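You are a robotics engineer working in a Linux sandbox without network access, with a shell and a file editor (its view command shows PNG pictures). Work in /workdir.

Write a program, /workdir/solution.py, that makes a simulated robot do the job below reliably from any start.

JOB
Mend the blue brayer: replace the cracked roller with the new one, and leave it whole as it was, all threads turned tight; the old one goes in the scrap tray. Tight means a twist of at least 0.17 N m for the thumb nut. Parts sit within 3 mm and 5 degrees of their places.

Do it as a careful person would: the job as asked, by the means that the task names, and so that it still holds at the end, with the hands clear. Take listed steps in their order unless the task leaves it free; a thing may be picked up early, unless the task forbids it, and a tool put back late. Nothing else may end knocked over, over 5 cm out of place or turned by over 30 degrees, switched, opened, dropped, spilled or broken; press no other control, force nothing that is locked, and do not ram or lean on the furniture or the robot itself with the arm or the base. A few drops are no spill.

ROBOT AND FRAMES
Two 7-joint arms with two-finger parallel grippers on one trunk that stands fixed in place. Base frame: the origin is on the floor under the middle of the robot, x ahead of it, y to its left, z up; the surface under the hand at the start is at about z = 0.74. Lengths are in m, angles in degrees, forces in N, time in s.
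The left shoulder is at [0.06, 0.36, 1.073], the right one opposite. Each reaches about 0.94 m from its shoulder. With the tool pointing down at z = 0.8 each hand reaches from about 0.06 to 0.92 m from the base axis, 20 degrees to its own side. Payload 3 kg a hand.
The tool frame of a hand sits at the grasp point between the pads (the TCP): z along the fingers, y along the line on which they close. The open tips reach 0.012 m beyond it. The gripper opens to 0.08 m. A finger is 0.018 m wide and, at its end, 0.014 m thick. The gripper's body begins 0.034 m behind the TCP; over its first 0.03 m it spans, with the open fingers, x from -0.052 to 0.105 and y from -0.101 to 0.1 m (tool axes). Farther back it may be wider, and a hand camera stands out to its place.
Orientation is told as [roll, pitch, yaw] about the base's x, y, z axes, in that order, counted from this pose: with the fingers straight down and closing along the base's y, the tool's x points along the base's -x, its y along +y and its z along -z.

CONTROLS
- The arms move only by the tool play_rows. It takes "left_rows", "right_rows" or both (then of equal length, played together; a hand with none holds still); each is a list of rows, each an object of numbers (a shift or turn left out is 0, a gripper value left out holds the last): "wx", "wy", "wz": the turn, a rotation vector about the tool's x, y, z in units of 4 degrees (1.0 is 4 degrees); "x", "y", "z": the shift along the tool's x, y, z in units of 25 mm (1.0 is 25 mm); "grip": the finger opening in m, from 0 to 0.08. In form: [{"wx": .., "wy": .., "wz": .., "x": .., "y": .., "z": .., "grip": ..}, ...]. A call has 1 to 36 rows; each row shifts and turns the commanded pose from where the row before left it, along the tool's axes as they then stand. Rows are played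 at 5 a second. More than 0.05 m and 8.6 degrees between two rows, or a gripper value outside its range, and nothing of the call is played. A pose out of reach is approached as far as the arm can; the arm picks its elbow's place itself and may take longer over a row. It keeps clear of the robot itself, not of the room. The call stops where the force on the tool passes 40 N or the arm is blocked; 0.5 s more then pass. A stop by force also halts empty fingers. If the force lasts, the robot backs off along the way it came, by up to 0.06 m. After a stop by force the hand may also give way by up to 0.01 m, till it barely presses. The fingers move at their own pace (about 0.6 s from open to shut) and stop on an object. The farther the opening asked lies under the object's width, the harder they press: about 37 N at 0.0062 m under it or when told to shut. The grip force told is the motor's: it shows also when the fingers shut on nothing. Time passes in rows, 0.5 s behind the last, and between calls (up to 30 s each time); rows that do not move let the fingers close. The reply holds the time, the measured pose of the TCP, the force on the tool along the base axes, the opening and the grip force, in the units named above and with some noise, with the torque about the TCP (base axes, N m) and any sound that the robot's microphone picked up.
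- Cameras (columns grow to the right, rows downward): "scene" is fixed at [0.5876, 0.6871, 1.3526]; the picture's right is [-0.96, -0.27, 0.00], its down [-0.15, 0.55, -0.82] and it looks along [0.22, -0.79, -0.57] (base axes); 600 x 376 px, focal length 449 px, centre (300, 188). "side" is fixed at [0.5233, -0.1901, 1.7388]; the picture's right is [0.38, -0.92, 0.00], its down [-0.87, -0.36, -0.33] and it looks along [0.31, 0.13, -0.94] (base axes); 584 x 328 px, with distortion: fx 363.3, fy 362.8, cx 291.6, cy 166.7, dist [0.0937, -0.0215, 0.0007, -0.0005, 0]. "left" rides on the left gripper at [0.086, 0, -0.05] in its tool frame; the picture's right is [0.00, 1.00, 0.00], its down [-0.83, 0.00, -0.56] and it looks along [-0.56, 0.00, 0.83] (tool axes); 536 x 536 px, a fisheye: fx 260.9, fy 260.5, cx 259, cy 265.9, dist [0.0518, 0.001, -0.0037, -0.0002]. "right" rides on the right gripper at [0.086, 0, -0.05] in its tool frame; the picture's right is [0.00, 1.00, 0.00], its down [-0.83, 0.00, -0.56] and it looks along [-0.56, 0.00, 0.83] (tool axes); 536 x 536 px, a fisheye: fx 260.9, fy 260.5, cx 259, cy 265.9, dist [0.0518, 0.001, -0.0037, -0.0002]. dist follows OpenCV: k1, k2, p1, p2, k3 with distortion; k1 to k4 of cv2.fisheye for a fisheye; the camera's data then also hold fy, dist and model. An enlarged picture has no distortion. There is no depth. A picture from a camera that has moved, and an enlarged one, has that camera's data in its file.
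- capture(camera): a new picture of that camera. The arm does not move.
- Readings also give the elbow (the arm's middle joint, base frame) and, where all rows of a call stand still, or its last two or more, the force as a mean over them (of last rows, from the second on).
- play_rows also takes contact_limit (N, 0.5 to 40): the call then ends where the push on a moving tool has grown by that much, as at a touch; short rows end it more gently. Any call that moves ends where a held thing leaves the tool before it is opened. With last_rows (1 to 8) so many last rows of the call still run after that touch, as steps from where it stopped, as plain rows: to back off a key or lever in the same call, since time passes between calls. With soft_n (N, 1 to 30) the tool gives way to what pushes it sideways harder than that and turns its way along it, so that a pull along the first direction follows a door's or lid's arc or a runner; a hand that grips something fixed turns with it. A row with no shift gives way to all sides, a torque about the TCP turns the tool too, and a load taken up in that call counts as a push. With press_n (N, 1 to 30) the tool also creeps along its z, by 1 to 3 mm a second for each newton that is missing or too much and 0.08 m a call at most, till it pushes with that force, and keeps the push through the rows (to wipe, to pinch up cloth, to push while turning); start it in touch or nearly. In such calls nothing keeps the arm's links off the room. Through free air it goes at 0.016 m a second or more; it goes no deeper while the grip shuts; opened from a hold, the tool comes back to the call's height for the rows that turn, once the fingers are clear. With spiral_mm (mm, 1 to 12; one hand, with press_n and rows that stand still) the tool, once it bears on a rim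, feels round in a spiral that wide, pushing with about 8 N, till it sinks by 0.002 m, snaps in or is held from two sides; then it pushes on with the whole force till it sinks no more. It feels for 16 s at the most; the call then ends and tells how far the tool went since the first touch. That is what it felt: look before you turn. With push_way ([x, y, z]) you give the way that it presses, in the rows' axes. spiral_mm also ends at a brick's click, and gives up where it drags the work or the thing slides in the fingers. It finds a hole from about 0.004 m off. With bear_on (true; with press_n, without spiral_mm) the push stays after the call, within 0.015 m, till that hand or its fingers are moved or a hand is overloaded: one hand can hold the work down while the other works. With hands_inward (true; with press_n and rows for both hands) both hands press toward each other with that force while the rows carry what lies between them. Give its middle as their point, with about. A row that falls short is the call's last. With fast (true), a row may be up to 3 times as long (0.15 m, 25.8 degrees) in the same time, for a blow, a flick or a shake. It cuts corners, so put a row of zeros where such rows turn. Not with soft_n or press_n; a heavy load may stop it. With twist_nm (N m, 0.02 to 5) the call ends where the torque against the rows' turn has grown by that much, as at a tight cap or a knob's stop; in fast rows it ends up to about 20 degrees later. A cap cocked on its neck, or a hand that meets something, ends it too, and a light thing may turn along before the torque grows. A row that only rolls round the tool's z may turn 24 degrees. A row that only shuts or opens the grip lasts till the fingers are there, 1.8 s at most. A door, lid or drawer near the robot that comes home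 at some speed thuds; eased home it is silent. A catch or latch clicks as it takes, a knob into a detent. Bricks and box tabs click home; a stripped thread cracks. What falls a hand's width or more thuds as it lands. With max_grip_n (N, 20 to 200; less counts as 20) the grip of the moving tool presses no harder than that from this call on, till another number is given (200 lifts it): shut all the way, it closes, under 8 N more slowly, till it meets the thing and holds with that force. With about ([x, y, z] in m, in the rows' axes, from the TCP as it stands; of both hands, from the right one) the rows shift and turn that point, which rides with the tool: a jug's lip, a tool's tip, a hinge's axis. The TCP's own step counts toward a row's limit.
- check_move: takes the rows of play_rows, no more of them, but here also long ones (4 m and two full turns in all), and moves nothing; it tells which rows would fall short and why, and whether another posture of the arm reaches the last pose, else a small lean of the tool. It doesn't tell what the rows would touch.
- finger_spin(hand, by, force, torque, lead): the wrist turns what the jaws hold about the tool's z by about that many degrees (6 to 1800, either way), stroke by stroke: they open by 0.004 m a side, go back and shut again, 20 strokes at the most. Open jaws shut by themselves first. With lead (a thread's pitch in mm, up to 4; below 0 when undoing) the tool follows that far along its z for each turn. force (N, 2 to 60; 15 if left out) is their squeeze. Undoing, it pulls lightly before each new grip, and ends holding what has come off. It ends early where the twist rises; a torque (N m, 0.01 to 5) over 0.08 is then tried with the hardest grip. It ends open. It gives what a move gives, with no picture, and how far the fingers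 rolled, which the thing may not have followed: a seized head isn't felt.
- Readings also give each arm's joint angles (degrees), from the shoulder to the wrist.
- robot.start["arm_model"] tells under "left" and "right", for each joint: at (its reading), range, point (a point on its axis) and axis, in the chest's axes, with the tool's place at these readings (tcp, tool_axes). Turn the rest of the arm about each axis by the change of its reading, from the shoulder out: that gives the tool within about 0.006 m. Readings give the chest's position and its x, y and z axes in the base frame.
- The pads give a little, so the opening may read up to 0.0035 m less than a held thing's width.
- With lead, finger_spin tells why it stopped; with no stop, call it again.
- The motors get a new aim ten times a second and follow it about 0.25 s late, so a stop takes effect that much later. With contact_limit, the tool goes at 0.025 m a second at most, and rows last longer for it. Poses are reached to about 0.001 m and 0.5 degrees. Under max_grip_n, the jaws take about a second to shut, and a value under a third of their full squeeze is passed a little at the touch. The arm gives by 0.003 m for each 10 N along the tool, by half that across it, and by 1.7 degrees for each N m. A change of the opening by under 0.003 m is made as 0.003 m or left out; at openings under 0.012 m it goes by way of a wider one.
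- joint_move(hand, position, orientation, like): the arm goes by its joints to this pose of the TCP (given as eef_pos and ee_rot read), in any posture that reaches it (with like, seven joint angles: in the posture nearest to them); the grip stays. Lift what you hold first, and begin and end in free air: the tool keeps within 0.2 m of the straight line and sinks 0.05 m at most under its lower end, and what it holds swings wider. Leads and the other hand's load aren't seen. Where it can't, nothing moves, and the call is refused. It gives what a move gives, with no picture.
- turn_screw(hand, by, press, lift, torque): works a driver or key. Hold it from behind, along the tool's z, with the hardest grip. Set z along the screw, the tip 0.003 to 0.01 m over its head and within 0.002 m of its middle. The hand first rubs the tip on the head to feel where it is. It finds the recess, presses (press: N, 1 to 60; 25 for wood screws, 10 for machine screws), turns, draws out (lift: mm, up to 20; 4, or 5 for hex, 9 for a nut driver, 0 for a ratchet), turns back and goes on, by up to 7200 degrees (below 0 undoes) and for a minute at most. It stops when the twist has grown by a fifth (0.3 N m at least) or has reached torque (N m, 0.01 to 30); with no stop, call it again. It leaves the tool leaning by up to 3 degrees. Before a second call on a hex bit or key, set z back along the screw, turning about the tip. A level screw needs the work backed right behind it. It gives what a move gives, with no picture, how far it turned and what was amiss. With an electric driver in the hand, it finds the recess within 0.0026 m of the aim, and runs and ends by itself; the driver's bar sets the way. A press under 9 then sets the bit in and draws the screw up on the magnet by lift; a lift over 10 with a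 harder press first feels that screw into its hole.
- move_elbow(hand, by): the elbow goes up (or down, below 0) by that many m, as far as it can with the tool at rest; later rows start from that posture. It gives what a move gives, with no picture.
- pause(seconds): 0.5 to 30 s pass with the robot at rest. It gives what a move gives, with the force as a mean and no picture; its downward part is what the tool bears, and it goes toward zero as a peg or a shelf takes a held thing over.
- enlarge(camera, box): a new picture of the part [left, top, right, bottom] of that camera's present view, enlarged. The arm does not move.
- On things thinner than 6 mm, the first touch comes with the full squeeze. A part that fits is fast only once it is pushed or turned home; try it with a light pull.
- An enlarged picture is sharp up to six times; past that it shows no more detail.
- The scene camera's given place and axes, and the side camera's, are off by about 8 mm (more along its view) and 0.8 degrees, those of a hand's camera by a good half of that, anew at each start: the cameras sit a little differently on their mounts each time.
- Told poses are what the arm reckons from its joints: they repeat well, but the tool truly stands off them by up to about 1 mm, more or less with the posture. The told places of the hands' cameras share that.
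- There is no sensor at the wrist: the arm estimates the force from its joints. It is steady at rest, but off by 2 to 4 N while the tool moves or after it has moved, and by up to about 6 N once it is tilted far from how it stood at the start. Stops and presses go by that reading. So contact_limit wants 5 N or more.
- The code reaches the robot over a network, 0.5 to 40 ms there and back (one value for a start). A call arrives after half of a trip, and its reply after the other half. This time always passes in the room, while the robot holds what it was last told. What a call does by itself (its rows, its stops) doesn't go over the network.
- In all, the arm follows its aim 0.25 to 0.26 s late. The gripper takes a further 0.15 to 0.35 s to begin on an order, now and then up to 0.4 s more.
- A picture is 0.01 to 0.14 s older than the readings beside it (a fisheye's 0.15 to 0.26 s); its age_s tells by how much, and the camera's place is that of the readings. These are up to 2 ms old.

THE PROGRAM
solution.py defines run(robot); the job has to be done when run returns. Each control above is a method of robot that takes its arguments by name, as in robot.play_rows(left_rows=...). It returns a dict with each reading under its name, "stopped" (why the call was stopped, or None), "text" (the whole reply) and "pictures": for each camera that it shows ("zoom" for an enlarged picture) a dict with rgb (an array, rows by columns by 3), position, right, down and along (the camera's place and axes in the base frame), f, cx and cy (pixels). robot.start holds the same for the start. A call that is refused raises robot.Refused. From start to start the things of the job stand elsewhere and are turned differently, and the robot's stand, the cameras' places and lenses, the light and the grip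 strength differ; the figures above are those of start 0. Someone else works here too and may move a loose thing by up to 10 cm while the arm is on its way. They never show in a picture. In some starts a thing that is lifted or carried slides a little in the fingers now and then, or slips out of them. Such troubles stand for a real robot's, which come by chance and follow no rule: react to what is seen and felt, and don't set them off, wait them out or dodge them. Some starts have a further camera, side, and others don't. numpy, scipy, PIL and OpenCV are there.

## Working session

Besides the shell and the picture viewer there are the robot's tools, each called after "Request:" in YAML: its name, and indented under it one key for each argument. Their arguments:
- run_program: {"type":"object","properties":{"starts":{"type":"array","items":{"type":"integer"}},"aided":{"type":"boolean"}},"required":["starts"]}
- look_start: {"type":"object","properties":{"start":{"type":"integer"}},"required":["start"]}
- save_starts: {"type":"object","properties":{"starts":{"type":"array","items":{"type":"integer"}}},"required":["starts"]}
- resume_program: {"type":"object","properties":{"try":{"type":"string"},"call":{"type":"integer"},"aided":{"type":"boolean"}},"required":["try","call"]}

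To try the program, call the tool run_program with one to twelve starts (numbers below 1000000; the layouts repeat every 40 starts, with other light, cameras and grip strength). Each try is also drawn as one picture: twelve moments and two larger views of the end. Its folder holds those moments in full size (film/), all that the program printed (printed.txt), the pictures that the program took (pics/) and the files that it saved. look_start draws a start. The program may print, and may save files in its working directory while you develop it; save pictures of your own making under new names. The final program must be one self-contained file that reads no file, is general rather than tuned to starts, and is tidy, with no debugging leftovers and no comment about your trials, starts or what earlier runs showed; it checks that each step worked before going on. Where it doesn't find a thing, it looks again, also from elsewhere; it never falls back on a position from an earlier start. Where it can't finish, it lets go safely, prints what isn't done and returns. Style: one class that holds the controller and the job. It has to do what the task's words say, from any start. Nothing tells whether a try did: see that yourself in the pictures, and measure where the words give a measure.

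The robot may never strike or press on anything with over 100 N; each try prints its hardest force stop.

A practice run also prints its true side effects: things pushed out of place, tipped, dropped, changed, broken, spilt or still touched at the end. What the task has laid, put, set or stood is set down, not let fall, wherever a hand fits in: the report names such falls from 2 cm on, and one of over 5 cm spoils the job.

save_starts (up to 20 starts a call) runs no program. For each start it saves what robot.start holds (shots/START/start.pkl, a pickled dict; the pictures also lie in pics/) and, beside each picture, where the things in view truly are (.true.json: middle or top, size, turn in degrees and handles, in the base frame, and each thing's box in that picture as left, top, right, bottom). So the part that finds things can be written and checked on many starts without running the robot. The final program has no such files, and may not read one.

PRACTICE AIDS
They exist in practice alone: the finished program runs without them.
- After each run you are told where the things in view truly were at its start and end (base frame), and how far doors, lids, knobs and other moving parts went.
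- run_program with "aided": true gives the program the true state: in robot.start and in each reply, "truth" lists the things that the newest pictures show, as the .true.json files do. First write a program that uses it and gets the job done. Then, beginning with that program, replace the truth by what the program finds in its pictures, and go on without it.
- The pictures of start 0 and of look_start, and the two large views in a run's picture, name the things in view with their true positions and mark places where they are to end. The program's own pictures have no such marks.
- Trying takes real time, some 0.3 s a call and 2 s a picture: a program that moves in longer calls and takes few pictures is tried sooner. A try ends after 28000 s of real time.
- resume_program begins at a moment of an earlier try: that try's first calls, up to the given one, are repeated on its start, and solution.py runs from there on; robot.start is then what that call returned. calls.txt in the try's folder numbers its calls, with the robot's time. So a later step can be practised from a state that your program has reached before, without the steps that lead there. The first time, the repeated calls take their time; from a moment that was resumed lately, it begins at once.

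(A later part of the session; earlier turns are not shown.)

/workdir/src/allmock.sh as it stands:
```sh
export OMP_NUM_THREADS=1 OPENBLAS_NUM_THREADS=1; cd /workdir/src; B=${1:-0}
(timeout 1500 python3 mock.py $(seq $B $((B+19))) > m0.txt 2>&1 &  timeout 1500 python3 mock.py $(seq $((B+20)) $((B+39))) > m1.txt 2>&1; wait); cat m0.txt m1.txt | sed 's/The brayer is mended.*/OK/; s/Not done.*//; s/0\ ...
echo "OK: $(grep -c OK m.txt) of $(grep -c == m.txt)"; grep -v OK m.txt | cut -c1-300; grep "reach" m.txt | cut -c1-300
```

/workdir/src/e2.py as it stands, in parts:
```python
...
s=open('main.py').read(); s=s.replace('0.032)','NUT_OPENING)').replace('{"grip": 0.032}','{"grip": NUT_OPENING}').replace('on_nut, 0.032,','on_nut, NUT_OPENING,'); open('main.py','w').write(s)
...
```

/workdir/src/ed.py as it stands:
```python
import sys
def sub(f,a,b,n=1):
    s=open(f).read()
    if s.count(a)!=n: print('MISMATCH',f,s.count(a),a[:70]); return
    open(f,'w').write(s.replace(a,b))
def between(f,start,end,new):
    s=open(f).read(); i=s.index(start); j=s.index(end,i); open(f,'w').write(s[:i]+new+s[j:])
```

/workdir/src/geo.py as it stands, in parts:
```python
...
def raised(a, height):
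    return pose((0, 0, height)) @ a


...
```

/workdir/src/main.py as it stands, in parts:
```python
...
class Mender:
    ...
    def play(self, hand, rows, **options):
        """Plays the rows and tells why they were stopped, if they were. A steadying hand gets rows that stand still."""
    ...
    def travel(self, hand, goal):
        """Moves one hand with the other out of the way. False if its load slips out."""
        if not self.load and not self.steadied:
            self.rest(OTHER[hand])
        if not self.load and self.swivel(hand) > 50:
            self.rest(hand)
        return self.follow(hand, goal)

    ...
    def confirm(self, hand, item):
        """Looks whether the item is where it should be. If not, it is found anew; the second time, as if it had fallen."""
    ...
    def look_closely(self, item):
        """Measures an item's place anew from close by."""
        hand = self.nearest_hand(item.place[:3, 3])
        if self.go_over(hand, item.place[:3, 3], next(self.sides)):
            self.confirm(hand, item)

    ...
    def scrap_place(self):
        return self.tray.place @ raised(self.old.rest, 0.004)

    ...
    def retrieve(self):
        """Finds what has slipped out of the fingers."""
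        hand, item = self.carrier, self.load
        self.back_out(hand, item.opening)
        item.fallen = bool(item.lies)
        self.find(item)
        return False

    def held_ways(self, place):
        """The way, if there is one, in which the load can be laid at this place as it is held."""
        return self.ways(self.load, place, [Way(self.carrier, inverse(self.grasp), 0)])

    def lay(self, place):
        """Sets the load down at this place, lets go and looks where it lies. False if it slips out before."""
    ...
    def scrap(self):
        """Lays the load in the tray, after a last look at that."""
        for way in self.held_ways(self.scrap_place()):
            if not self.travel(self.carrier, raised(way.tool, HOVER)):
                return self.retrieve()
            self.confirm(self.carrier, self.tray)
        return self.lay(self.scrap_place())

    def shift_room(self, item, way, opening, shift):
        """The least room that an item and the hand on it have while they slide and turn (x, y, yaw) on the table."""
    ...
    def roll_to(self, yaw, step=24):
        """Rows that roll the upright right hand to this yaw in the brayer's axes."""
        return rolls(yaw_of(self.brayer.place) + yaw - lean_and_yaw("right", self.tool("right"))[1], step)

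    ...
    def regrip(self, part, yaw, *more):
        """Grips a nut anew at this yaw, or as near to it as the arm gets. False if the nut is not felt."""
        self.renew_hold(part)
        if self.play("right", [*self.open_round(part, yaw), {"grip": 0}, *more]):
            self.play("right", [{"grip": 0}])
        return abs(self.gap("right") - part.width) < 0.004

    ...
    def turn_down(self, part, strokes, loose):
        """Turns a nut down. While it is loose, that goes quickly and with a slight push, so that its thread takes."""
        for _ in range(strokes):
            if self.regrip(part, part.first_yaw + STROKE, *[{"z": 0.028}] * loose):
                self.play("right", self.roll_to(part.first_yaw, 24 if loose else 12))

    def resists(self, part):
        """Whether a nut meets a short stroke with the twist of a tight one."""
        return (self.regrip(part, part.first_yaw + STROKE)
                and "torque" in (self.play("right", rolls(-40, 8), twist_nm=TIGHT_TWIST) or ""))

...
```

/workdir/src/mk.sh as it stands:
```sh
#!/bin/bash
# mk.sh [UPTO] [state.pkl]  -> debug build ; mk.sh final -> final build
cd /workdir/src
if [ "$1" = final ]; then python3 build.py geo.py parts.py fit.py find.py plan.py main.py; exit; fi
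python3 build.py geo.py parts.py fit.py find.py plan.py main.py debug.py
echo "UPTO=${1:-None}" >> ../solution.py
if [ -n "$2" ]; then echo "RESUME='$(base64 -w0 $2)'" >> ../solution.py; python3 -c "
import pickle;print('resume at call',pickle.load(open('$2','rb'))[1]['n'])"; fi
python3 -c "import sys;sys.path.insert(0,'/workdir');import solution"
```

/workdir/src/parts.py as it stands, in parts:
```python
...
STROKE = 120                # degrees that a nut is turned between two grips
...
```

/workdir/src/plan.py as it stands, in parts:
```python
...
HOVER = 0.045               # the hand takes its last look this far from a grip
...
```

Request:
run_program:
  starts: [511,494,444,498,364,509,480,486,489,495,502,517]
  aided: true

```text
start 511: the program ran to its end; ended at 706 s after 397 calls; force stops 0; side effects: none; picture: runs/047_start511/film.png
truly, at the start (base frame, m): brayer frame middle [0.737, -0.189, 0.766], turned 11.0 degrees; new roller middle [0.753, -0.344, 0.77], turned 1.0 degrees; keeper plate middle [0.75, -0.252, 0.786], turned 11.0 degrees; thumb nut middle [0.696, -0.239, 0.789], turned 11.0 degrees; thumb nut middle [0.794, -0.22, 0.789], turned 11.0 degrees; cracked roller middle [0.753, -0.271, 0.77], turned 11.0 degrees; scrap top [0.71, 0.15, 0.744], turned -87.0 degrees; scrap tray middle [0.71, 0.15, 0.755], turned -87.0 degrees; roller cradle middle [0.754, -0.384, 0.758], turned 1.0 degrees
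truly, at the end (base frame, m): brayer frame middle [0.668, -0.162, 0.766], turned -6.0 degrees; new roller middle [0.658, -0.245, 0.77], turned -6.0 degrees; keeper plate middle [0.66, -0.226, 0.786], turned -6.0 degrees; thumb nut middle [0.613, -0.198, 0.795], turned -106.0 degrees; thumb nut middle [0.615, -0.451, 0.748], turned -74.0 degrees; cracked roller middle [0.711, 0.149, 0.766], turned 3.0 degrees; scrap top [0.71, 0.15, 0.744], turned -87.0 degrees; roller cradle middle [0.754, -0.384, 0.758], turned 1.0 degrees; scrap tray middle [0.71, 0.15, 0.755], turned -87.0 degrees
FAILED step 9 call 392 TypeError: can't multiply sequence by non-int of type 'numpy.bool'

start 494: the program ran to its end; ended at 684 s after 393 calls; force stops 0; side effects: none; picture: runs/047_start494/film.png
truly, at the start (base frame, m): brayer frame middle [0.756, 0.033, 0.766], turned -7.0 degrees; new roller middle [0.566, -0.083, 0.762], turned 90.0 degrees; keeper plate middle [0.748, -0.031, 0.786], turned -7.0 degrees; thumb nut middle [0.701, -0.003, 0.789], turned -7.0 degrees; thumb nut middle [0.801, -0.015, 0.789], turned -7.0 degrees; cracked roller middle [0.746, -0.051, 0.77], turned -7.0 degrees; scrap top [0.71, 0.3, 0.744], turned -87.0 degrees; scrap tray middle [0.71, 0.3, 0.755], turned -87.0 degrees; roller cradle middle [0.71, -0.24, 0.758], turned 0.0 degrees
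truly, at the end (base frame, m): brayer frame middle [0.693, 0.028, 0.766], turned 0.0 degrees; new roller middle [0.694, -0.056, 0.77], turned 0.0 degrees; keeper plate middle [0.693, -0.037, 0.786], turned 0.0 degrees; thumb nut middle [0.643, -0.014, 0.795], turned -157.0 degrees; thumb nut middle [0.736, -0.346, 0.748], turned -79.0 degrees; cracked roller middle [0.708, 0.304, 0.766], turned 3.0 degrees; scrap top [0.71, 0.3, 0.744], turned -87.0 degrees; scrap tray middle [0.71, 0.3, 0.755], turned -87.0 degrees; roller cradle middle [0.71, -0.24, 0.758], turned 0.0 degrees
FAILED step 9 call 388 TypeError: can't multiply sequence by non-int of type 'numpy.bool'

start 444: the program ran to its end; ended at 852 s after 482 calls; force stops 0; side effects: none; picture: runs/047_start444/film.png
truly, at the start (base frame, m): brayer frame middle [0.703, -0.113, 0.766], turned 4.0 degrees; new roller middle [0.751, -0.282, 0.762], turned -21.0 degrees; keeper plate middle [0.708, -0.178, 0.786], turned 4.0 degrees; thumb nut middle [0.656, -0.159, 0.789], turned 4.0 degrees; thumb nut middle [0.756, -0.152, 0.789], turned 4.0 degrees; cracked roller middle [0.709, -0.197, 0.77], turned 4.0 degrees; scrap top [0.71, 0.15, 0.744], turned -87.0 degrees; roller cradle middle [0.718, -0.388, 0.758], turned 16.0 degrees; scrap tray middle [0.71, 0.15, 0.755], turned -87.0 degrees
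truly, at the end (base frame, m): brayer frame middle [0.656, -0.126, 0.766], turned -17.0 degrees; new roller middle [0.633, -0.206, 0.77], turned -17.0 degrees; keeper plate middle [0.638, -0.187, 0.786], turned -17.0 degrees; thumb nut middle [0.596, -0.152, 0.795], turned -115.0 degrees; thumb nut middle [0.615, -0.276, 0.748], turned -78.0 degrees; cracked roller middle [0.713, 0.15, 0.766], turned 3.0 degrees; scrap top [0.71, 0.15, 0.744], turned -87.0 degrees; roller cradle middle [0.718, -0.388, 0.758], turned 16.0 degrees; scrap tray middle [0.71, 0.15, 0.755], turned -87.0 degrees
FAILED step 9 call 477 TypeError: can't multiply sequence by non-int of type 'numpy.bool'

start 498: the program ran to its end; ended at 862 s after 475 calls; force stops 0; side effects: none; picture: runs/047_start498/film.png
truly, at the start (base frame, m): brayer frame middle [0.699, -0.146, 0.766], turned 6.0 degrees; new roller middle [0.878, -0.074, 0.762], turned 52.0 degrees; keeper plate middle [0.705, -0.21, 0.786], turned 6.0 degrees; thumb nut middle [0.653, -0.192, 0.789], turned 6.0 degrees; thumb nut middle [0.753, -0.183, 0.789], turned 6.0 degrees; cracked roller middle [0.707, -0.229, 0.77], turned 6.0 degrees; scrap top [0.81, 0.2, 0.744], turned -87.0 degrees; scrap tray middle [0.81, 0.2, 0.755], turned -87.0 degrees; roller cradle middle [0.81, -0.34, 0.758], turned 0.0 degrees
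truly, at the end (base frame, m): brayer frame middle [0.703, -0.098, 0.766], turned -2.0 degrees; new roller middle [0.7, -0.182, 0.77], turned -2.0 degrees; keeper plate middle [0.701, -0.163, 0.786], turned -2.0 degrees; thumb nut middle [0.652, -0.138, 0.795], turned -96.0 degrees; thumb nut middle [0.673, -0.358, 0.748], turned -77.0 degrees; cracked roller middle [0.811, 0.2, 0.766], turned 3.0 degrees; scrap top [0.81, 0.2, 0.744], turned -87.0 degrees; roller cradle middle [0.81, -0.34, 0.758], turned 0.0 degrees; scrap tray middle [0.81, 0.2, 0.755], turned -87.0 degrees
FAILED step 9 call 470 TypeError: can't multiply sequence by non-int of type 'numpy.bool'

start 364: the program ran to its end; ended at 699 s after 408 calls; force stops 0; side effects: none; picture: runs/047_start364/film.png
truly, at the start (base frame, m): brayer frame middle [0.703, -0.113, 0.766], turned 4.0 degrees; new roller middle [0.751, -0.282, 0.762], turned -21.0 degrees; keeper plate middle [0.708, -0.178, 0.786], turned 4.0 degrees; thumb nut middle [0.656, -0.159, 0.789], turned 4.0 degrees; thumb nut middle [0.756, -0.152, 0.789], turned 4.0 degrees; cracked roller middle [0.709, -0.197, 0.77], turned 4.0 degrees; scrap top [0.71, 0.15, 0.744], turned -87.0 degrees; roller cradle middle [0.718, -0.388, 0.758], turned 16.0 degrees
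truly, at the end (base frame, m): brayer frame middle [0.653, -0.129, 0.766], turned -11.0 degrees; new roller middle [0.638, -0.211, 0.77], turned -11.0 degrees; keeper plate middle [0.641, -0.193, 0.786], turned -11.0 degrees; thumb nut middle [0.596, -0.16, 0.795], turned -108.0 degrees; thumb nut middle [0.595, -0.458, 0.748], turned -77.0 degrees; cracked roller middle [0.711, 0.149, 0.766], turned 3.0 degrees; scrap top [0.71, 0.15, 0.744], turned -87.0 degrees; roller cradle middle [0.718, -0.388, 0.758], turned 16.0 degrees; scrap tray middle [0.71, 0.15, 0.755], turned -87.0 degrees
FAILED step 9 call 403 TypeError: can't multiply sequence by non-int of type 'numpy.bool'

start 509: the program ran to its end; ended at 857 s after 466 calls; force stops 0; side effects: none; picture: runs/047_start509/film.png
truly, at the start (base frame, m): brayer frame middle [0.691, 0.023, 0.766], turned 1.0 degrees; new roller middle [0.825, 0.087, 0.762], turned -96.0 degrees; keeper plate middle [0.692, -0.042, 0.786], turned 1.0 degrees; thumb nut middle [0.642, -0.02, 0.789], turned 1.0 degrees; thumb nut middle [0.742, -0.018, 0.789], turned 1.0 degrees; cracked roller middle [0.693, -0.061, 0.77], turned 1.0 degrees; scrap top [0.76, 0.25, 0.744], turned -87.0 degrees; roller cradle middle [0.76, -0.29, 0.758], turned 0.0 degrees; scrap tray middle [0.76, 0.25, 0.755], turned -87.0 degrees
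truly, at the end (base frame, m): brayer frame middle [0.665, 0.019, 0.766], turned 9.0 degrees; new roller middle [0.679, -0.064, 0.77], turned -171.0 degrees; keeper plate middle [0.675, -0.045, 0.786], turned 9.0 degrees; thumb nut middle [0.622, -0.03, 0.795], turned -93.0 degrees; thumb nut middle [0.742, -0.414, 0.748], turned -78.0 degrees; cracked roller middle [0.761, 0.252, 0.766], turned -177.0 degrees; scrap top [0.76, 0.25, 0.744], turned -87.0 degrees; roller cradle middle [0.76, -0.29, 0.758], turned 0.0 degrees; scrap tray middle [0.76, 0.25, 0.755], turned -87.0 degrees
FAILED step 9 call 461 TypeError: can't multiply sequence by non-int of type 'numpy.bool'

start 480: the program ran to its end; ended at 810 s after 451 calls; force stops 0; side effects: none; picture: runs/047_start480/film.png
truly, at the start (base frame, m): brayer frame middle [0.789, -0.077, 0.766], turned -17.0 degrees; new roller middle [0.941, -0.281, 0.762], turned -37.0 degrees; keeper plate middle [0.769, -0.139, 0.786], turned -17.0 degrees; thumb nut middle [0.728, -0.102, 0.789], turned -17.0 degrees; thumb nut middle [0.824, -0.132, 0.789], turned -17.0 degrees; cracked roller middle [0.764, -0.157, 0.77], turned -17.0 degrees; scrap top [0.81, 0.2, 0.744], turned -87.0 degrees; roller cradle middle [0.81, -0.34, 0.758], turned 0.0 degrees
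truly, at the end (base frame, m): brayer frame middle [0.719, -0.091, 0.766], turned -5.0 degrees; new roller middle [0.711, -0.175, 0.77], turned -5.0 degrees; keeper plate middle [0.714, -0.156, 0.786], turned -5.0 degrees; thumb nut middle [0.666, -0.129, 0.795], turned -72.0 degrees; thumb nut middle [0.755, -0.244, 0.748], turned 37.0 degrees; cracked roller middle [0.811, 0.2, 0.766], turned 3.0 degrees; scrap top [0.811, 0.2, 0.744], turned -87.0 degrees; roller cradle middle [0.81, -0.34, 0.758], turned 0.0 degrees; scrap tray middle [0.811, 0.2, 0.755], turned -87.0 degrees
FAILED step 9 call 446 TypeError: can't multiply sequence by non-int of type 'numpy.bool'

start 486: the program ran to its end; ended at 678 s after 384 calls; force stops 0; side effects: none; picture: runs/047_start486/film.png
truly, at the start (base frame, m): brayer frame middle [0.619, -0.106, 0.766], turned 1.0 degrees; new roller middle [0.775, -0.205, 0.762], turned -131.0 degrees; keeper plate middle [0.621, -0.17, 0.786], turned 1.0 degrees; thumb nut middle [0.57, -0.149, 0.789], turned 1.0 degrees; thumb nut middle [0.67, -0.146, 0.789], turned 1.0 degrees; cracked roller middle [0.621, -0.19, 0.77], turned 1.0 degrees; scrap top [0.71, 0.2, 0.744], turned -87.0 degrees; scrap tray middle [0.71, 0.2, 0.755], turned -87.0 degrees; roller cradle middle [0.71, -0.34, 0.758], turned 0.0 degrees
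truly, at the end (base frame, m): brayer frame middle [0.618, -0.107, 0.766], turned -6.0 degrees; new roller middle [0.611, -0.19, 0.77], turned 174.0 degrees; keeper plate middle [0.612, -0.172, 0.786], turned -6.0 degrees; thumb nut middle [0.564, -0.144, 0.795], turned -98.0 degrees; thumb nut middle [0.593, -0.36, 0.748], turned -77.0 degrees; cracked roller middle [0.712, 0.197, 0.766], turned 2.0 degrees; scrap top [0.71, 0.2, 0.744], turned -87.0 degrees; roller cradle middle [0.71, -0.34, 0.758], turned 0.0 degrees; scrap tray middle [0.71, 0.2, 0.755], turned -87.0 degrees
FAILED step 9 call 379 TypeError: can't multiply sequence by non-int of type 'numpy.bool'

start 489: the program ran to its end; ended at 795 s after 454 calls; force stops 0; side effects: none; picture: runs/047_start489/film.png
truly, at the start (base frame, m): brayer frame middle [0.746, -0.133, 0.766], turned -59.0 degrees; new roller middle [0.788, -0.389, 0.77], turned 0.0 degrees; keeper plate middle [0.691, -0.166, 0.786], turned -59.0 degrees; thumb nut middle [0.685, -0.112, 0.789], turned -59.0 degrees; thumb nut middle [0.736, -0.198, 0.789], turned -59.0 degrees; cracked roller middle [0.674, -0.176, 0.77], turned -59.0 degrees; scrap top [0.76, 0.15, 0.744], turned -87.0 degrees; roller cradle middle [0.788, -0.429, 0.758], turned 0.0 degrees; scrap tray middle [0.76, 0.15, 0.755], turned -87.0 degrees
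truly, at the end (base frame, m): brayer frame middle [0.686, -0.137, 0.766], turned -6.0 degrees; new roller middle [0.677, -0.221, 0.77], turned -6.0 degrees; keeper plate middle [0.678, -0.202, 0.786], turned -7.0 degrees; thumb nut middle [0.631, -0.173, 0.795], turned -106.0 degrees; thumb nut middle [0.746, -0.294, 0.748], turned -108.0 degrees; cracked roller middle [0.76, 0.151, 0.766], turned 3.0 degrees; scrap top [0.76, 0.15, 0.744], turned -87.0 degrees; roller cradle middle [0.788, -0.429, 0.758], turned 0.0 degrees; scrap tray middle [0.76, 0.15, 0.755], turned -87.0 degrees
FAILED step 9 call 449 TypeError: can't multiply sequence by non-int of type 'numpy.bool'

start 495: the program ran to its end; ended at 705 s after 403 calls; force stops 0; side effects: none; picture: runs/047_start495/film.png
truly, at the start (base frame, m): brayer frame middle [0.743, 0.009, 0.766], turned 0.0 degrees; new roller middle [0.771, -0.175, 0.762], turned -161.0 degrees; keeper plate middle [0.743, -0.055, 0.786], turned 0.0 degrees; thumb nut middle [0.693, -0.033, 0.789], turned 0.0 degrees; thumb nut middle [0.793, -0.032, 0.789], turned 0.0 degrees; cracked roller middle [0.743, -0.075, 0.77], turned 0.0 degrees; scrap top [0.71, 0.25, 0.744], turned -87.0 degrees; scrap tray middle [0.71, 0.25, 0.755], turned -87.0 degrees; roller cradle middle [0.71, -0.29, 0.758], turned 0.0 degrees
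truly, at the end (base frame, m): brayer frame middle [0.614, 0.014, 0.766], turned 9.0 degrees; new roller middle [0.628, -0.068, 0.77], turned -171.0 degrees; keeper plate middle [0.625, -0.048, 0.786], turned 9.0 degrees; thumb nut middle [0.571, -0.035, 0.795], turned -15.0 degrees; thumb nut middle [0.594, -0.317, 0.748], turned -78.0 degrees; cracked roller middle [0.713, 0.256, 0.766], turned 3.0 degrees; scrap top [0.711, 0.25, 0.744], turned -87.0 degrees; roller cradle middle [0.71, -0.29, 0.758], turned 0.0 degrees; scrap tray middle [0.711, 0.25, 0.755], turned -87.0 degrees
FAILED step 9 call 398 TypeError: can't multiply sequence by non-int of type 'numpy.bool'

start 502: the program ran to its end; ended at 682 s after 394 calls; force stops 0; side effects: none; picture: runs/047_start502/film.png
truly, at the start (base frame, m): brayer frame middle [0.718, 0.023, 0.766], turned 31.0 degrees; new roller middle [0.652, -0.209, 0.762], turned -89.0 degrees; keeper plate middle [0.752, -0.032, 0.786], turned 31.0 degrees; thumb nut middle [0.697, -0.038, 0.789], turned 31.0 degrees; thumb nut middle [0.783, 0.013, 0.789], turned 31.0 degrees; cracked roller middle [0.762, -0.048, 0.77], turned 31.0 degrees; scrap top [0.76, 0.25, 0.744], turned -87.0 degrees; scrap tray middle [0.76, 0.25, 0.755], turned -87.0 degrees; roller cradle middle [0.76, -0.29, 0.758], turned 0.0 degrees
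truly, at the end (base frame, m): brayer frame middle [0.666, 0.054, 0.766], turned 10.0 degrees; new roller middle [0.681, -0.029, 0.77], turned -170.0 degrees; keeper plate middle [0.678, -0.01, 0.786], turned 10.0 degrees; thumb nut middle [0.624, 0.004, 0.795], turned -54.0 degrees; thumb nut middle [0.624, -0.118, 0.748], turned 13.0 degrees; cracked roller middle [0.762, 0.256, 0.766], turned 3.0 degrees; scrap top [0.76, 0.25, 0.744], turned -87.0 degrees; roller cradle middle [0.76, -0.29, 0.758], turned 0.0 degrees; scrap tray middle [0.76, 0.25, 0.755], turned -87.0 degrees
FAILED step 9 call 389 TypeError: can't multiply sequence by non-int of type 'numpy.bool'

start 517: the program ran to its end; ended at 729 s after 427 calls; force stops 0; side effects: none; picture: runs/047_start517/film.png
truly, at the start (base frame, m): brayer frame middle [0.699, 0.109, 0.766], turned -10.0 degrees; new roller middle [0.813, -0.145, 0.768], turned 63.0 degrees; keeper plate middle [0.688, 0.045, 0.786], turned -10.0 degrees; thumb nut middle [0.642, 0.076, 0.789], turned -10.0 degrees; thumb nut middle [0.741, 0.059, 0.789], turned -10.0 degrees; cracked roller middle [0.684, 0.026, 0.77], turned -10.0 degrees; scrap top [0.76, 0.35, 0.744], turned -87.0 degrees; scrap tray middle [0.76, 0.35, 0.755], turned -87.0 degrees; roller cradle middle [0.834, -0.165, 0.758], turned -26.0 degrees
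truly, at the end (base frame, m): brayer frame middle [0.651, 0.096, 0.766], turned 5.0 degrees; new roller middle [0.659, 0.012, 0.77], turned 5.0 degrees; keeper plate middle [0.658, 0.031, 0.786], turned 5.0 degrees; thumb nut middle [0.605, 0.05, 0.795], turned -88.0 degrees; thumb nut middle [0.645, -0.195, 0.748], turned -84.0 degrees; cracked roller middle [0.76, 0.356, 0.766], turned 3.0 degrees; scrap top [0.76, 0.35, 0.744], turned -87.0 degrees; scrap tray middle [0.76, 0.35, 0.755], turned -87.0 degrees; roller cradle middle [0.835, -0.165, 0.758], turned -26.0 degrees
FAILED step 9 call 422 TypeError: can't multiply sequence by non-int of type 'numpy.bool'
```

```bash
cd /workdir/runs && for d in 047_start480 047_start495 047_start502 047_start517 047_start494; do echo $d; sed -n '/ scrap$/,/STEP 6/p' $d/log.txt | cut -c1-190; done; grep -n "\] \* (" ../src/*.py | grep -v "^../src/[etx][0-9]"
```

```text
047_start480
 319  621.3  scrap
 325  630.2   match scrap tray 4 True share [0.45, 0.46] step [ 0.3 -0.6 -0.   0.  -0.   0. ] err[-0.3  1.3 -0. ] yaw 3.5/-87.0 tilt 0
 325  630.2   lay [809.7 201.3 765.9][ 0.  -0.   3.5]
 328  634.4    match cracked roller 1 True share [0.72] step [-0.9  0.7 -0.1  0.1 -0.  -0.3] err[-0.2  0.4  0.6] yaw 3.3/3.0 tilt 23
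 331  636.7    steer miss 3 [-0.1  1.   1.1  0.6  0.1  0. ]
 332  638.2    ease left [790.6 199.4 770.6][-179.9   -0.1 -176.3] -> 0.0022 gaps 0.0429 0.0562 F [-0.7, 1.2, -0.3]
 336  641.6    match cracked roller 1 True share [0.75] step [ 0.1 -1.1  0.7 -0.   0.  -0.1] err[-1.1  0.3  0.6] yaw 3.4/3.0 tilt 22
 336  641.6   lay -> True
 336  641.6  scrap -> True
 336  641.6 =========== STEP 6 cpu 65 [6.1, 55.1, 9.2, 72.3, -9.9, 53.8, 20.9] [-3.9, 12.8, -8.4, 121.0, 2.7, 46.6, -14.0]
047_start495
 262  507.4  scrap
 268  525.4   match scrap tray 4 True share [0.42, 0.4] step [ 3.3  0.2 -0.  -0.  -0.  -0. ] err[ 3.   0.4 -0. ] yaw 3.1/-87.0 tilt 0
 268  525.4   lay [713.  250.4 765.9][-0.  -0.   3.1]
 271  529.6    match cracked roller 1 True share [0.73] step [ 0.3  0.8 -0.2  0.1  0.1  0.1] err[-0.1  0.6  0.8] yaw 3.3/3.0 tilt 29
 275  533.5    ease left [711.2 249.5 770.4][-179.9   15.1 -177. ] -> 0.0025 gaps 0.0432 0.0364 F [-0.4, -1.1, -0.6]
 279  537.6    match cracked roller 1 True share [0.8] step [ 0.8  5.8  0.4  0.  -0.  -0.3] err[0.5 0.3 0.3] yaw 2.8/3.0 tilt 45
 279  537.6   lay -> True
 279  537.6  scrap -> True
 279  537.6 =========== STEP 6 cpu 38 [20.0, 35.6, -9.5, 115.0, 5.6, 15.4, 10.8] [-24.7, 13.2, 13.0, 120.6, -3.9, 46.7, -9.2]
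047_start502
 265  498.8  scrap
 271  515.0   match scrap tray 4 True share [0.38, 0.37] step [ 3.1 -0.5 -0.  -0.  -0.  -0.3] err[ 4.7  1.1 -0. ] yaw 3.2/-87.0 tilt 0
 271  515.0   lay [764.7 251.1 765.9][-0.  -0.   3.2]
 274  519.1    match cracked roller 1 True share [0.78] step [-1.3  0.6 -0.   0.1 -0.3 -0. ] err[1.3 1.5 0.7] yaw 3.0/3.0 tilt 29
 277  521.4    steer miss 3 [-0.3 -0.2  0.5  0.2  0.3 -0.3]
 278  522.9    ease left [764.5 250.6 770.2][-179.9   14.7 -176.8] -> 0.0024 gaps 0.0431 0.0363 F [-0.9, 1.5, 1.3]
 282  526.3    match cracked roller 1 True share [0.78] step [-1.   5.9  0.5 -0.  -0.2 -0.1] err[1.4 0.9 0.4] yaw 3.1/3.0 tilt 45
 282  526.3   lay -> True
 282  526.3  scrap -> True
 282  526.3 =========== STEP 6 cpu 37 [12.8, 41.6, -3.8, 102.5, -2.0, 21.3, 15.1] [-11.5, 12.9, -0.6, 120.8, 0.1, 46.3, -12.4]
047_start517
 298  537.4  scrap
 305  557.3   match scrap tray 4 True share [0.57, 0.57] step [-0.1 -1.6 -0.   0.  -0.  -0.1] err[-0.9  0.6 -0. ] yaw 3.2/-87.0 tilt 0
 305  557.3   lay [759.1 350.6 765.9][ 0.  -0.   3.2]
 309  561.4    match cracked roller 2 True share [0.8] step [ 0.7  0.4 -0.3  0.  -0.   0.4] err[-0.9 -0.2  0.7] yaw 3.5/3.0 tilt 29
 312  564.6    ease left [758.4 350.1 770.7][-180.    -0.  -177.3] -> 0.0023 gaps 0.0431 0.0365 F [0.5, 1.4, -0.1]
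 316  567.8    match cracked roller 1 True share [0.75] step [ 0.7  5.5  0.7 -0.  -0.1  0. ] err[-0.5  0.   0.6] yaw 3.2/3.0 tilt 45
 316  567.8   lay -> True
 316  567.8  scrap -> True
 316  567.8 =========== STEP 6 cpu 40 [2.9, 45.3, -2.5, 89.8, 2.7, 45.4, 2.1] [-17.4, 12.6, 5.3, 121.5, -1.2, 45.6, -11.6]
047_start494
 263  496.5  scrap
 271  516.1   match scrap tray 6 True share [0.36, 0.38] step [ 0.2 -1.9 -0.   0.  -0.  -0.5] err[-1.8 -1.3 -0. ] yaw 3.0/-87.0 tilt 0
 271  516.1   lay [708.2 298.7 765.9][ 0. -0.  3.]
 277  520.1    match cracked roller 4 True share [0.83] step [-1.6 -0.5 -0.8 -0.  -0.4  0.5] err[-1.1 -0.9  1.2] yaw 3.3/3.0 tilt 31
 280  522.6    steer miss 3 [-0.3  0.4  0.6  0.5  0.1 -0.1]
 281  524.1    ease left [727.3 300.1 770.5][ 180.    23.6 -177.5] -> 0.0024 gaps 0.0433 0.0363 F [0.1, -1.4, 0.0]
 285  527.5    match cracked roller 1 True share [0.78] step [-0.4  5.2  0.3 -0.  -0.   0.1] err[-0.5 -0.2  0.2] yaw 3.1/3.0 tilt 45
 285  527.5   lay -> True
 285  527.5  scrap -> True
 285  527.5 =========== STEP 6 cpu 36 [11.4, 36.1, -6.6, 119.2, -6.9, 1.4, 16.3] [-25.0, 13.1, 13.4, 120.9, -4.5, 46.5, -8.7]
```

```bash
cd /workdir/src && cat > e19.py <<'E'
from ed import *
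between('main.py','    def turn_down(self','    def resists(','''    def turn_down(self, part, strokes, loose):
        """Turns a nut down. While it is loose, that goes quickly and with a slight push, so that its thread takes."""
        push, step = ([{"z": 0.028}], 24) if loose else ([], 12)
        for _ in range(strokes):
            if self.regrip(part, part.first_yaw + STROKE, *push):
                self.play("right", self.roll_to(part.first_yaw, step))

''')
between('main.py','    def scrap(self','    def shift_room(','''    def scrap(self):
        """Lays the load in the tray, with a look at that before and after."""
        for way in self.held_ways(self.scrap_place()):
            if not self.travel(self.carrier, raised(way.tool, HOVER)):
                return self.retrieve()
            self.confirm(self.carrier, self.tray)
        if self.lay(self.scrap_place()):
            self.look_closely(self.tray)

''')
E
python3 e19.py; grep -n "nut_rise" mock.py; ./mk.sh
```

```text
71:    def nut_rise(s,part): s.play("right", s.open_round(part, 90)); return s.rise[part.name]
```

Request:
run_program:
  starts: [511,494,444,498]
  aided: true

```text
start 511: the program ran to its end; ended at 1126 s after 624 calls; force stops 0; side effects: none; picture: runs/048_start511/film.png
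truly, at the start (base frame, m): brayer frame middle [0.737, -0.189, 0.766], turned 11.0 degrees; new roller middle [0.753, -0.344, 0.77], turned 1.0 degrees; keeper plate middle [0.75, -0.252, 0.786], turned 11.0 degrees; thumb nut middle [0.696, -0.239, 0.789], turned 11.0 degrees; thumb nut middle [0.794, -0.22, 0.789], turned 11.0 degrees; cracked roller middle [0.753, -0.271, 0.77], turned 11.0 degrees; scrap top [0.71, 0.15, 0.744], turned -87.0 degrees; scrap tray middle [0.71, 0.15, 0.755], turned -87.0 degrees; roller cradle middle [0.754, -0.384, 0.758], turned 1.0 degrees
truly, at the end (base frame, m): brayer frame middle [0.737, -0.189, 0.766], turned 11.0 degrees; new roller middle [0.754, -0.271, 0.77], turned 11.0 degrees; keeper plate middle [0.75, -0.253, 0.786], turned 11.0 degrees; thumb nut middle [0.696, -0.24, 0.789], turned -4.0 degrees; thumb nut middle [0.794, -0.22, 0.789], turned 21.0 degrees; cracked roller middle [0.71, 0.151, 0.766], turned 3.0 degrees; scrap top [0.71, 0.15, 0.744], turned -87.0 degrees; roller cradle middle [0.754, -0.384, 0.758], turned 1.0 degrees; scrap tray middle [0.71, 0.15, 0.755], turned -87.0 degrees
done

start 494: the program ran to its end; ended at 1028 s after 563 calls; force stops 0; side effects: none; picture: runs/048_start494/film.png
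truly, at the start (base frame, m): brayer frame middle [0.756, 0.033, 0.766], turned -7.0 degrees; new roller middle [0.566, -0.083, 0.762], turned 90.0 degrees; keeper plate middle [0.748, -0.031, 0.786], turned -7.0 degrees; thumb nut middle [0.701, -0.003, 0.789], turned -7.0 degrees; thumb nut middle [0.801, -0.015, 0.789], turned -7.0 degrees; cracked roller middle [0.746, -0.051, 0.77], turned -7.0 degrees; scrap top [0.71, 0.3, 0.744], turned -87.0 degrees; scrap tray middle [0.71, 0.3, 0.755], turned -87.0 degrees; roller cradle middle [0.71, -0.24, 0.758], turned 0.0 degrees
truly, at the end (base frame, m): brayer frame middle [0.755, 0.032, 0.766], turned -7.0 degrees; new roller middle [0.745, -0.051, 0.77], turned -7.0 degrees; keeper plate middle [0.747, -0.032, 0.786], turned -7.0 degrees; thumb nut middle [0.701, -0.004, 0.789], turned -84.0 degrees; thumb nut middle [0.8, -0.016, 0.789], turned -5.0 degrees; cracked roller middle [0.71, 0.298, 0.766], turned 2.0 degrees; scrap top [0.71, 0.3, 0.744], turned -87.0 degrees; scrap tray middle [0.71, 0.3, 0.755], turned -87.0 degrees; roller cradle middle [0.71, -0.24, 0.758], turned 0.0 degrees
done

start 444: the program ran to its end; ended at 1053 s after 587 calls; force stops 0; side effects: none; picture: runs/048_start444/film.png
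truly, at the start (base frame, m): brayer frame middle [0.703, -0.113, 0.766], turned 4.0 degrees; new roller middle [0.751, -0.282, 0.762], turned -21.0 degrees; keeper plate middle [0.708, -0.178, 0.786], turned 4.0 degrees; thumb nut middle [0.656, -0.159, 0.789], turned 4.0 degrees; thumb nut middle [0.756, -0.152, 0.789], turned 4.0 degrees; cracked roller middle [0.709, -0.197, 0.77], turned 4.0 degrees; scrap top [0.71, 0.15, 0.744], turned -87.0 degrees; roller cradle middle [0.718, -0.388, 0.758], turned 16.0 degrees; scrap tray middle [0.71, 0.15, 0.755], turned -87.0 degrees
truly, at the end (base frame, m): brayer frame middle [0.703, -0.114, 0.766], turned 4.0 degrees; new roller middle [0.71, -0.198, 0.77], turned 4.0 degrees; keeper plate middle [0.708, -0.179, 0.786], turned 4.0 degrees; thumb nut middle [0.656, -0.159, 0.789], turned -4.0 degrees; thumb nut middle [0.756, -0.152, 0.789], turned 12.0 degrees; cracked roller middle [0.713, 0.149, 0.766], turned 3.0 degrees; scrap top [0.71, 0.15, 0.744], turned -87.0 degrees; roller cradle middle [0.718, -0.388, 0.758], turned 16.0 degrees; scrap tray middle [0.71, 0.15, 0.755], turned -87.0 degrees
done

start 498: the program ran to its end; ended at 1155 s after 630 calls; force stops 0; side effects: none; picture: runs/048_start498/film.png
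truly, at the start (base frame, m): brayer frame middle [0.699, -0.146, 0.766], turned 6.0 degrees; new roller middle [0.878, -0.074, 0.762], turned 52.0 degrees; keeper plate middle [0.705, -0.21, 0.786], turned 6.0 degrees; thumb nut middle [0.653, -0.192, 0.789], turned 6.0 degrees; thumb nut middle [0.753, -0.183, 0.789], turned 6.0 degrees; cracked roller middle [0.707, -0.229, 0.77], turned 6.0 degrees; scrap top [0.81, 0.2, 0.744], turned -87.0 degrees; scrap tray middle [0.81, 0.2, 0.755], turned -87.0 degrees; roller cradle middle [0.81, -0.34, 0.758], turned 0.0 degrees
truly, at the end (base frame, m): brayer frame middle [0.699, -0.146, 0.766], turned 6.0 degrees; new roller middle [0.707, -0.23, 0.77], turned 6.0 degrees; keeper plate middle [0.705, -0.211, 0.786], turned 6.0 degrees; thumb nut middle [0.653, -0.193, 0.789], turned -10.0 degrees; thumb nut middle [0.753, -0.182, 0.789], turned 15.0 degrees; cracked roller middle [0.81, 0.2, 0.766], turned 3.0 degrees; scrap top [0.81, 0.2, 0.744], turned -87.0 degrees; roller cradle middle [0.81, -0.34, 0.758], turned 0.0 degrees; scrap tray middle [0.81, 0.2, 0.755], turned -87.0 degrees
done
```

```bash
cd /workdir/runs && cat > nuts.sh <<'E'
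for d in "$@"; do echo "$d: $(sed -n '/STEP 9/,$p' $d/log.txt | grep "turn_down\|nut_rise\|twist_nm\|resists.*False" | sed -E 's/.*twist_nm.: ([0-9.]+). stopped in row ([0-9]+) .*/r\2/; s/.*turn_down \w+ thumb nut ([0-9]+).*/x\1/; s/.*resists.*/NO/; s/.*nut_rise (\w)\w+ thumb nut -> (\S+).*/\1\2/; s/0\.00//' | tr '\n' ' ') | first $(grep nut_rise $d/log.txt | sed -E 's/.*nut_rise (\w)\w+ thumb nut -> (\S+).*/\1 \2/' | awk '!s[$1]++' | tr '\n' ' ')"; done
E
bash nuts.sh 048*; for d in 048*; do grep -A6 "look_closely scrap" $d/log.txt | cut -c1-150 | grep "tray"; done; grep -h "contact_limit': 15" 04[678]*/log.txt | sed -E 's/.*stopped in row [0-9]+ \((\w+) hand\): ([^;]*);.*/\1 \2/' | sort | uniq -c
```

```text
048_start444: n62 x7 n39 x7 n16 x6 n07 r2 r2 r2 f62 x7 f39 x7 f16 x6 f04 r2 r2 r2  | first n 0.0005 f 0.0007 
048_start494: n60 x7 n37 x7 n14 x5 n03 r3 r4 r2 f64 x7 f39 x7 f16 x5 f04 r3 r4 r3  | first n 0.0006 f 0.0007 
048_start498: n59 x7 n37 x7 n17 x6 n07 r3 r3 r3 f65 x7 f42 x7 f18 x6 f06 r2 r2 r2  | first n 0.0005 f 0.0006 
048_start511: n61 x7 n38 x7 n15 x6 n04 r3 r2 r3 f61 x7 f40 x7 f15 x6 f04 r2 r2 r2  | first n 0.0003 f 0.0006 
 292  533.0   look_closely scrap tray
 300  543.4    match scrap tray 4 True share [0.75] step [-2.9  2.3 -0.   0.   0.   0.2] err[ 0.4  2.4 -0. ] yaw 3.1/-87.0 tilt 0
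 283  529.6   look_closely scrap tray
 287  532.7    match scrap tray 2 True share [0.74] step [ 1.3  1.1  0.   0.  -0.   0.5] err[-0.9  0.5 -0. ] yaw 3.5/-87.0 tilt 0
 353  651.6   look_closely scrap tray
 357  654.2    match scrap tray 2 True share [0.7] step [ 0.2  0.2  0.  -0.  -0.  -0.1] err[-0.9  0.2  0. ] yaw 2.4/-87.0 tilt 0
 287  536.7   look_closely scrap tray
 295  547.0    match scrap tray 4 True share [0.67] step [ 0.4 -0.3 -0.   0.   0.   0.3] err[ 0.3  0.9 -0. ] yaw 3.3/-87.0 tilt 0
     11 right the held thing left the tool
```

```bash
cd /workdir/src && sed -i 's/return s.rise\[part.name\]$/return np.float64(s.rise[part.name])/' mock.py && timeout 500 bash allmock.sh 0 2>&1 | tail -3; for f in main parts plan; do cp $f.py old/${f}_049.py; done; ./mk.sh final && cp ../solution.py old/solution_final_b.py && wc -l ../solution.py && python3 -m pyflakes ../solution.py 2>&1 | head; head -30 ../solution.py
```

```text
OK: 40 of 40
1855 ../solution.py
python3.13: No module named pyflakes
"""Mends the brayer: swaps its cracked roller for the new one and puts the old one in the scrap tray.

The left hand steadies the brayer by its handle while the right one works on it. Things are found in the hand
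cameras' pictures by their colours and outlines, and are looked at again just before each grip and each fitting.
Places are 4 x 4 matrices in the base frame, in m; the sizes of parts are given in mm.
"""
import collections
import functools
import itertools
import math
import operator
from types import SimpleNamespace

import cv2
import numpy as np
from numpy.linalg import inv as inverse
from scipy.ndimage import label, maximum_filter, maximum_filter1d, minimum_filter, uniform_filter1d
from scipy.optimize import least_squares
from scipy.spatial.transform import Rotation

TABLE = 0.74
DOWN = np.diag([-1.0, 1.0, -1.0])       # tool axes when roll, pitch and yaw are all zero
CORNERS = np.array([(x, y, z) for x in (-1, 1) for y in (-1, 1) for z in (-1, 1)])


# ---------------------------------------------------------------- poses

def pose(position=(0, 0, 0), axes=np.eye(3)):
    out = np.eye(4)
    out[:3, :3], out[:3, 3] = axes, position
```

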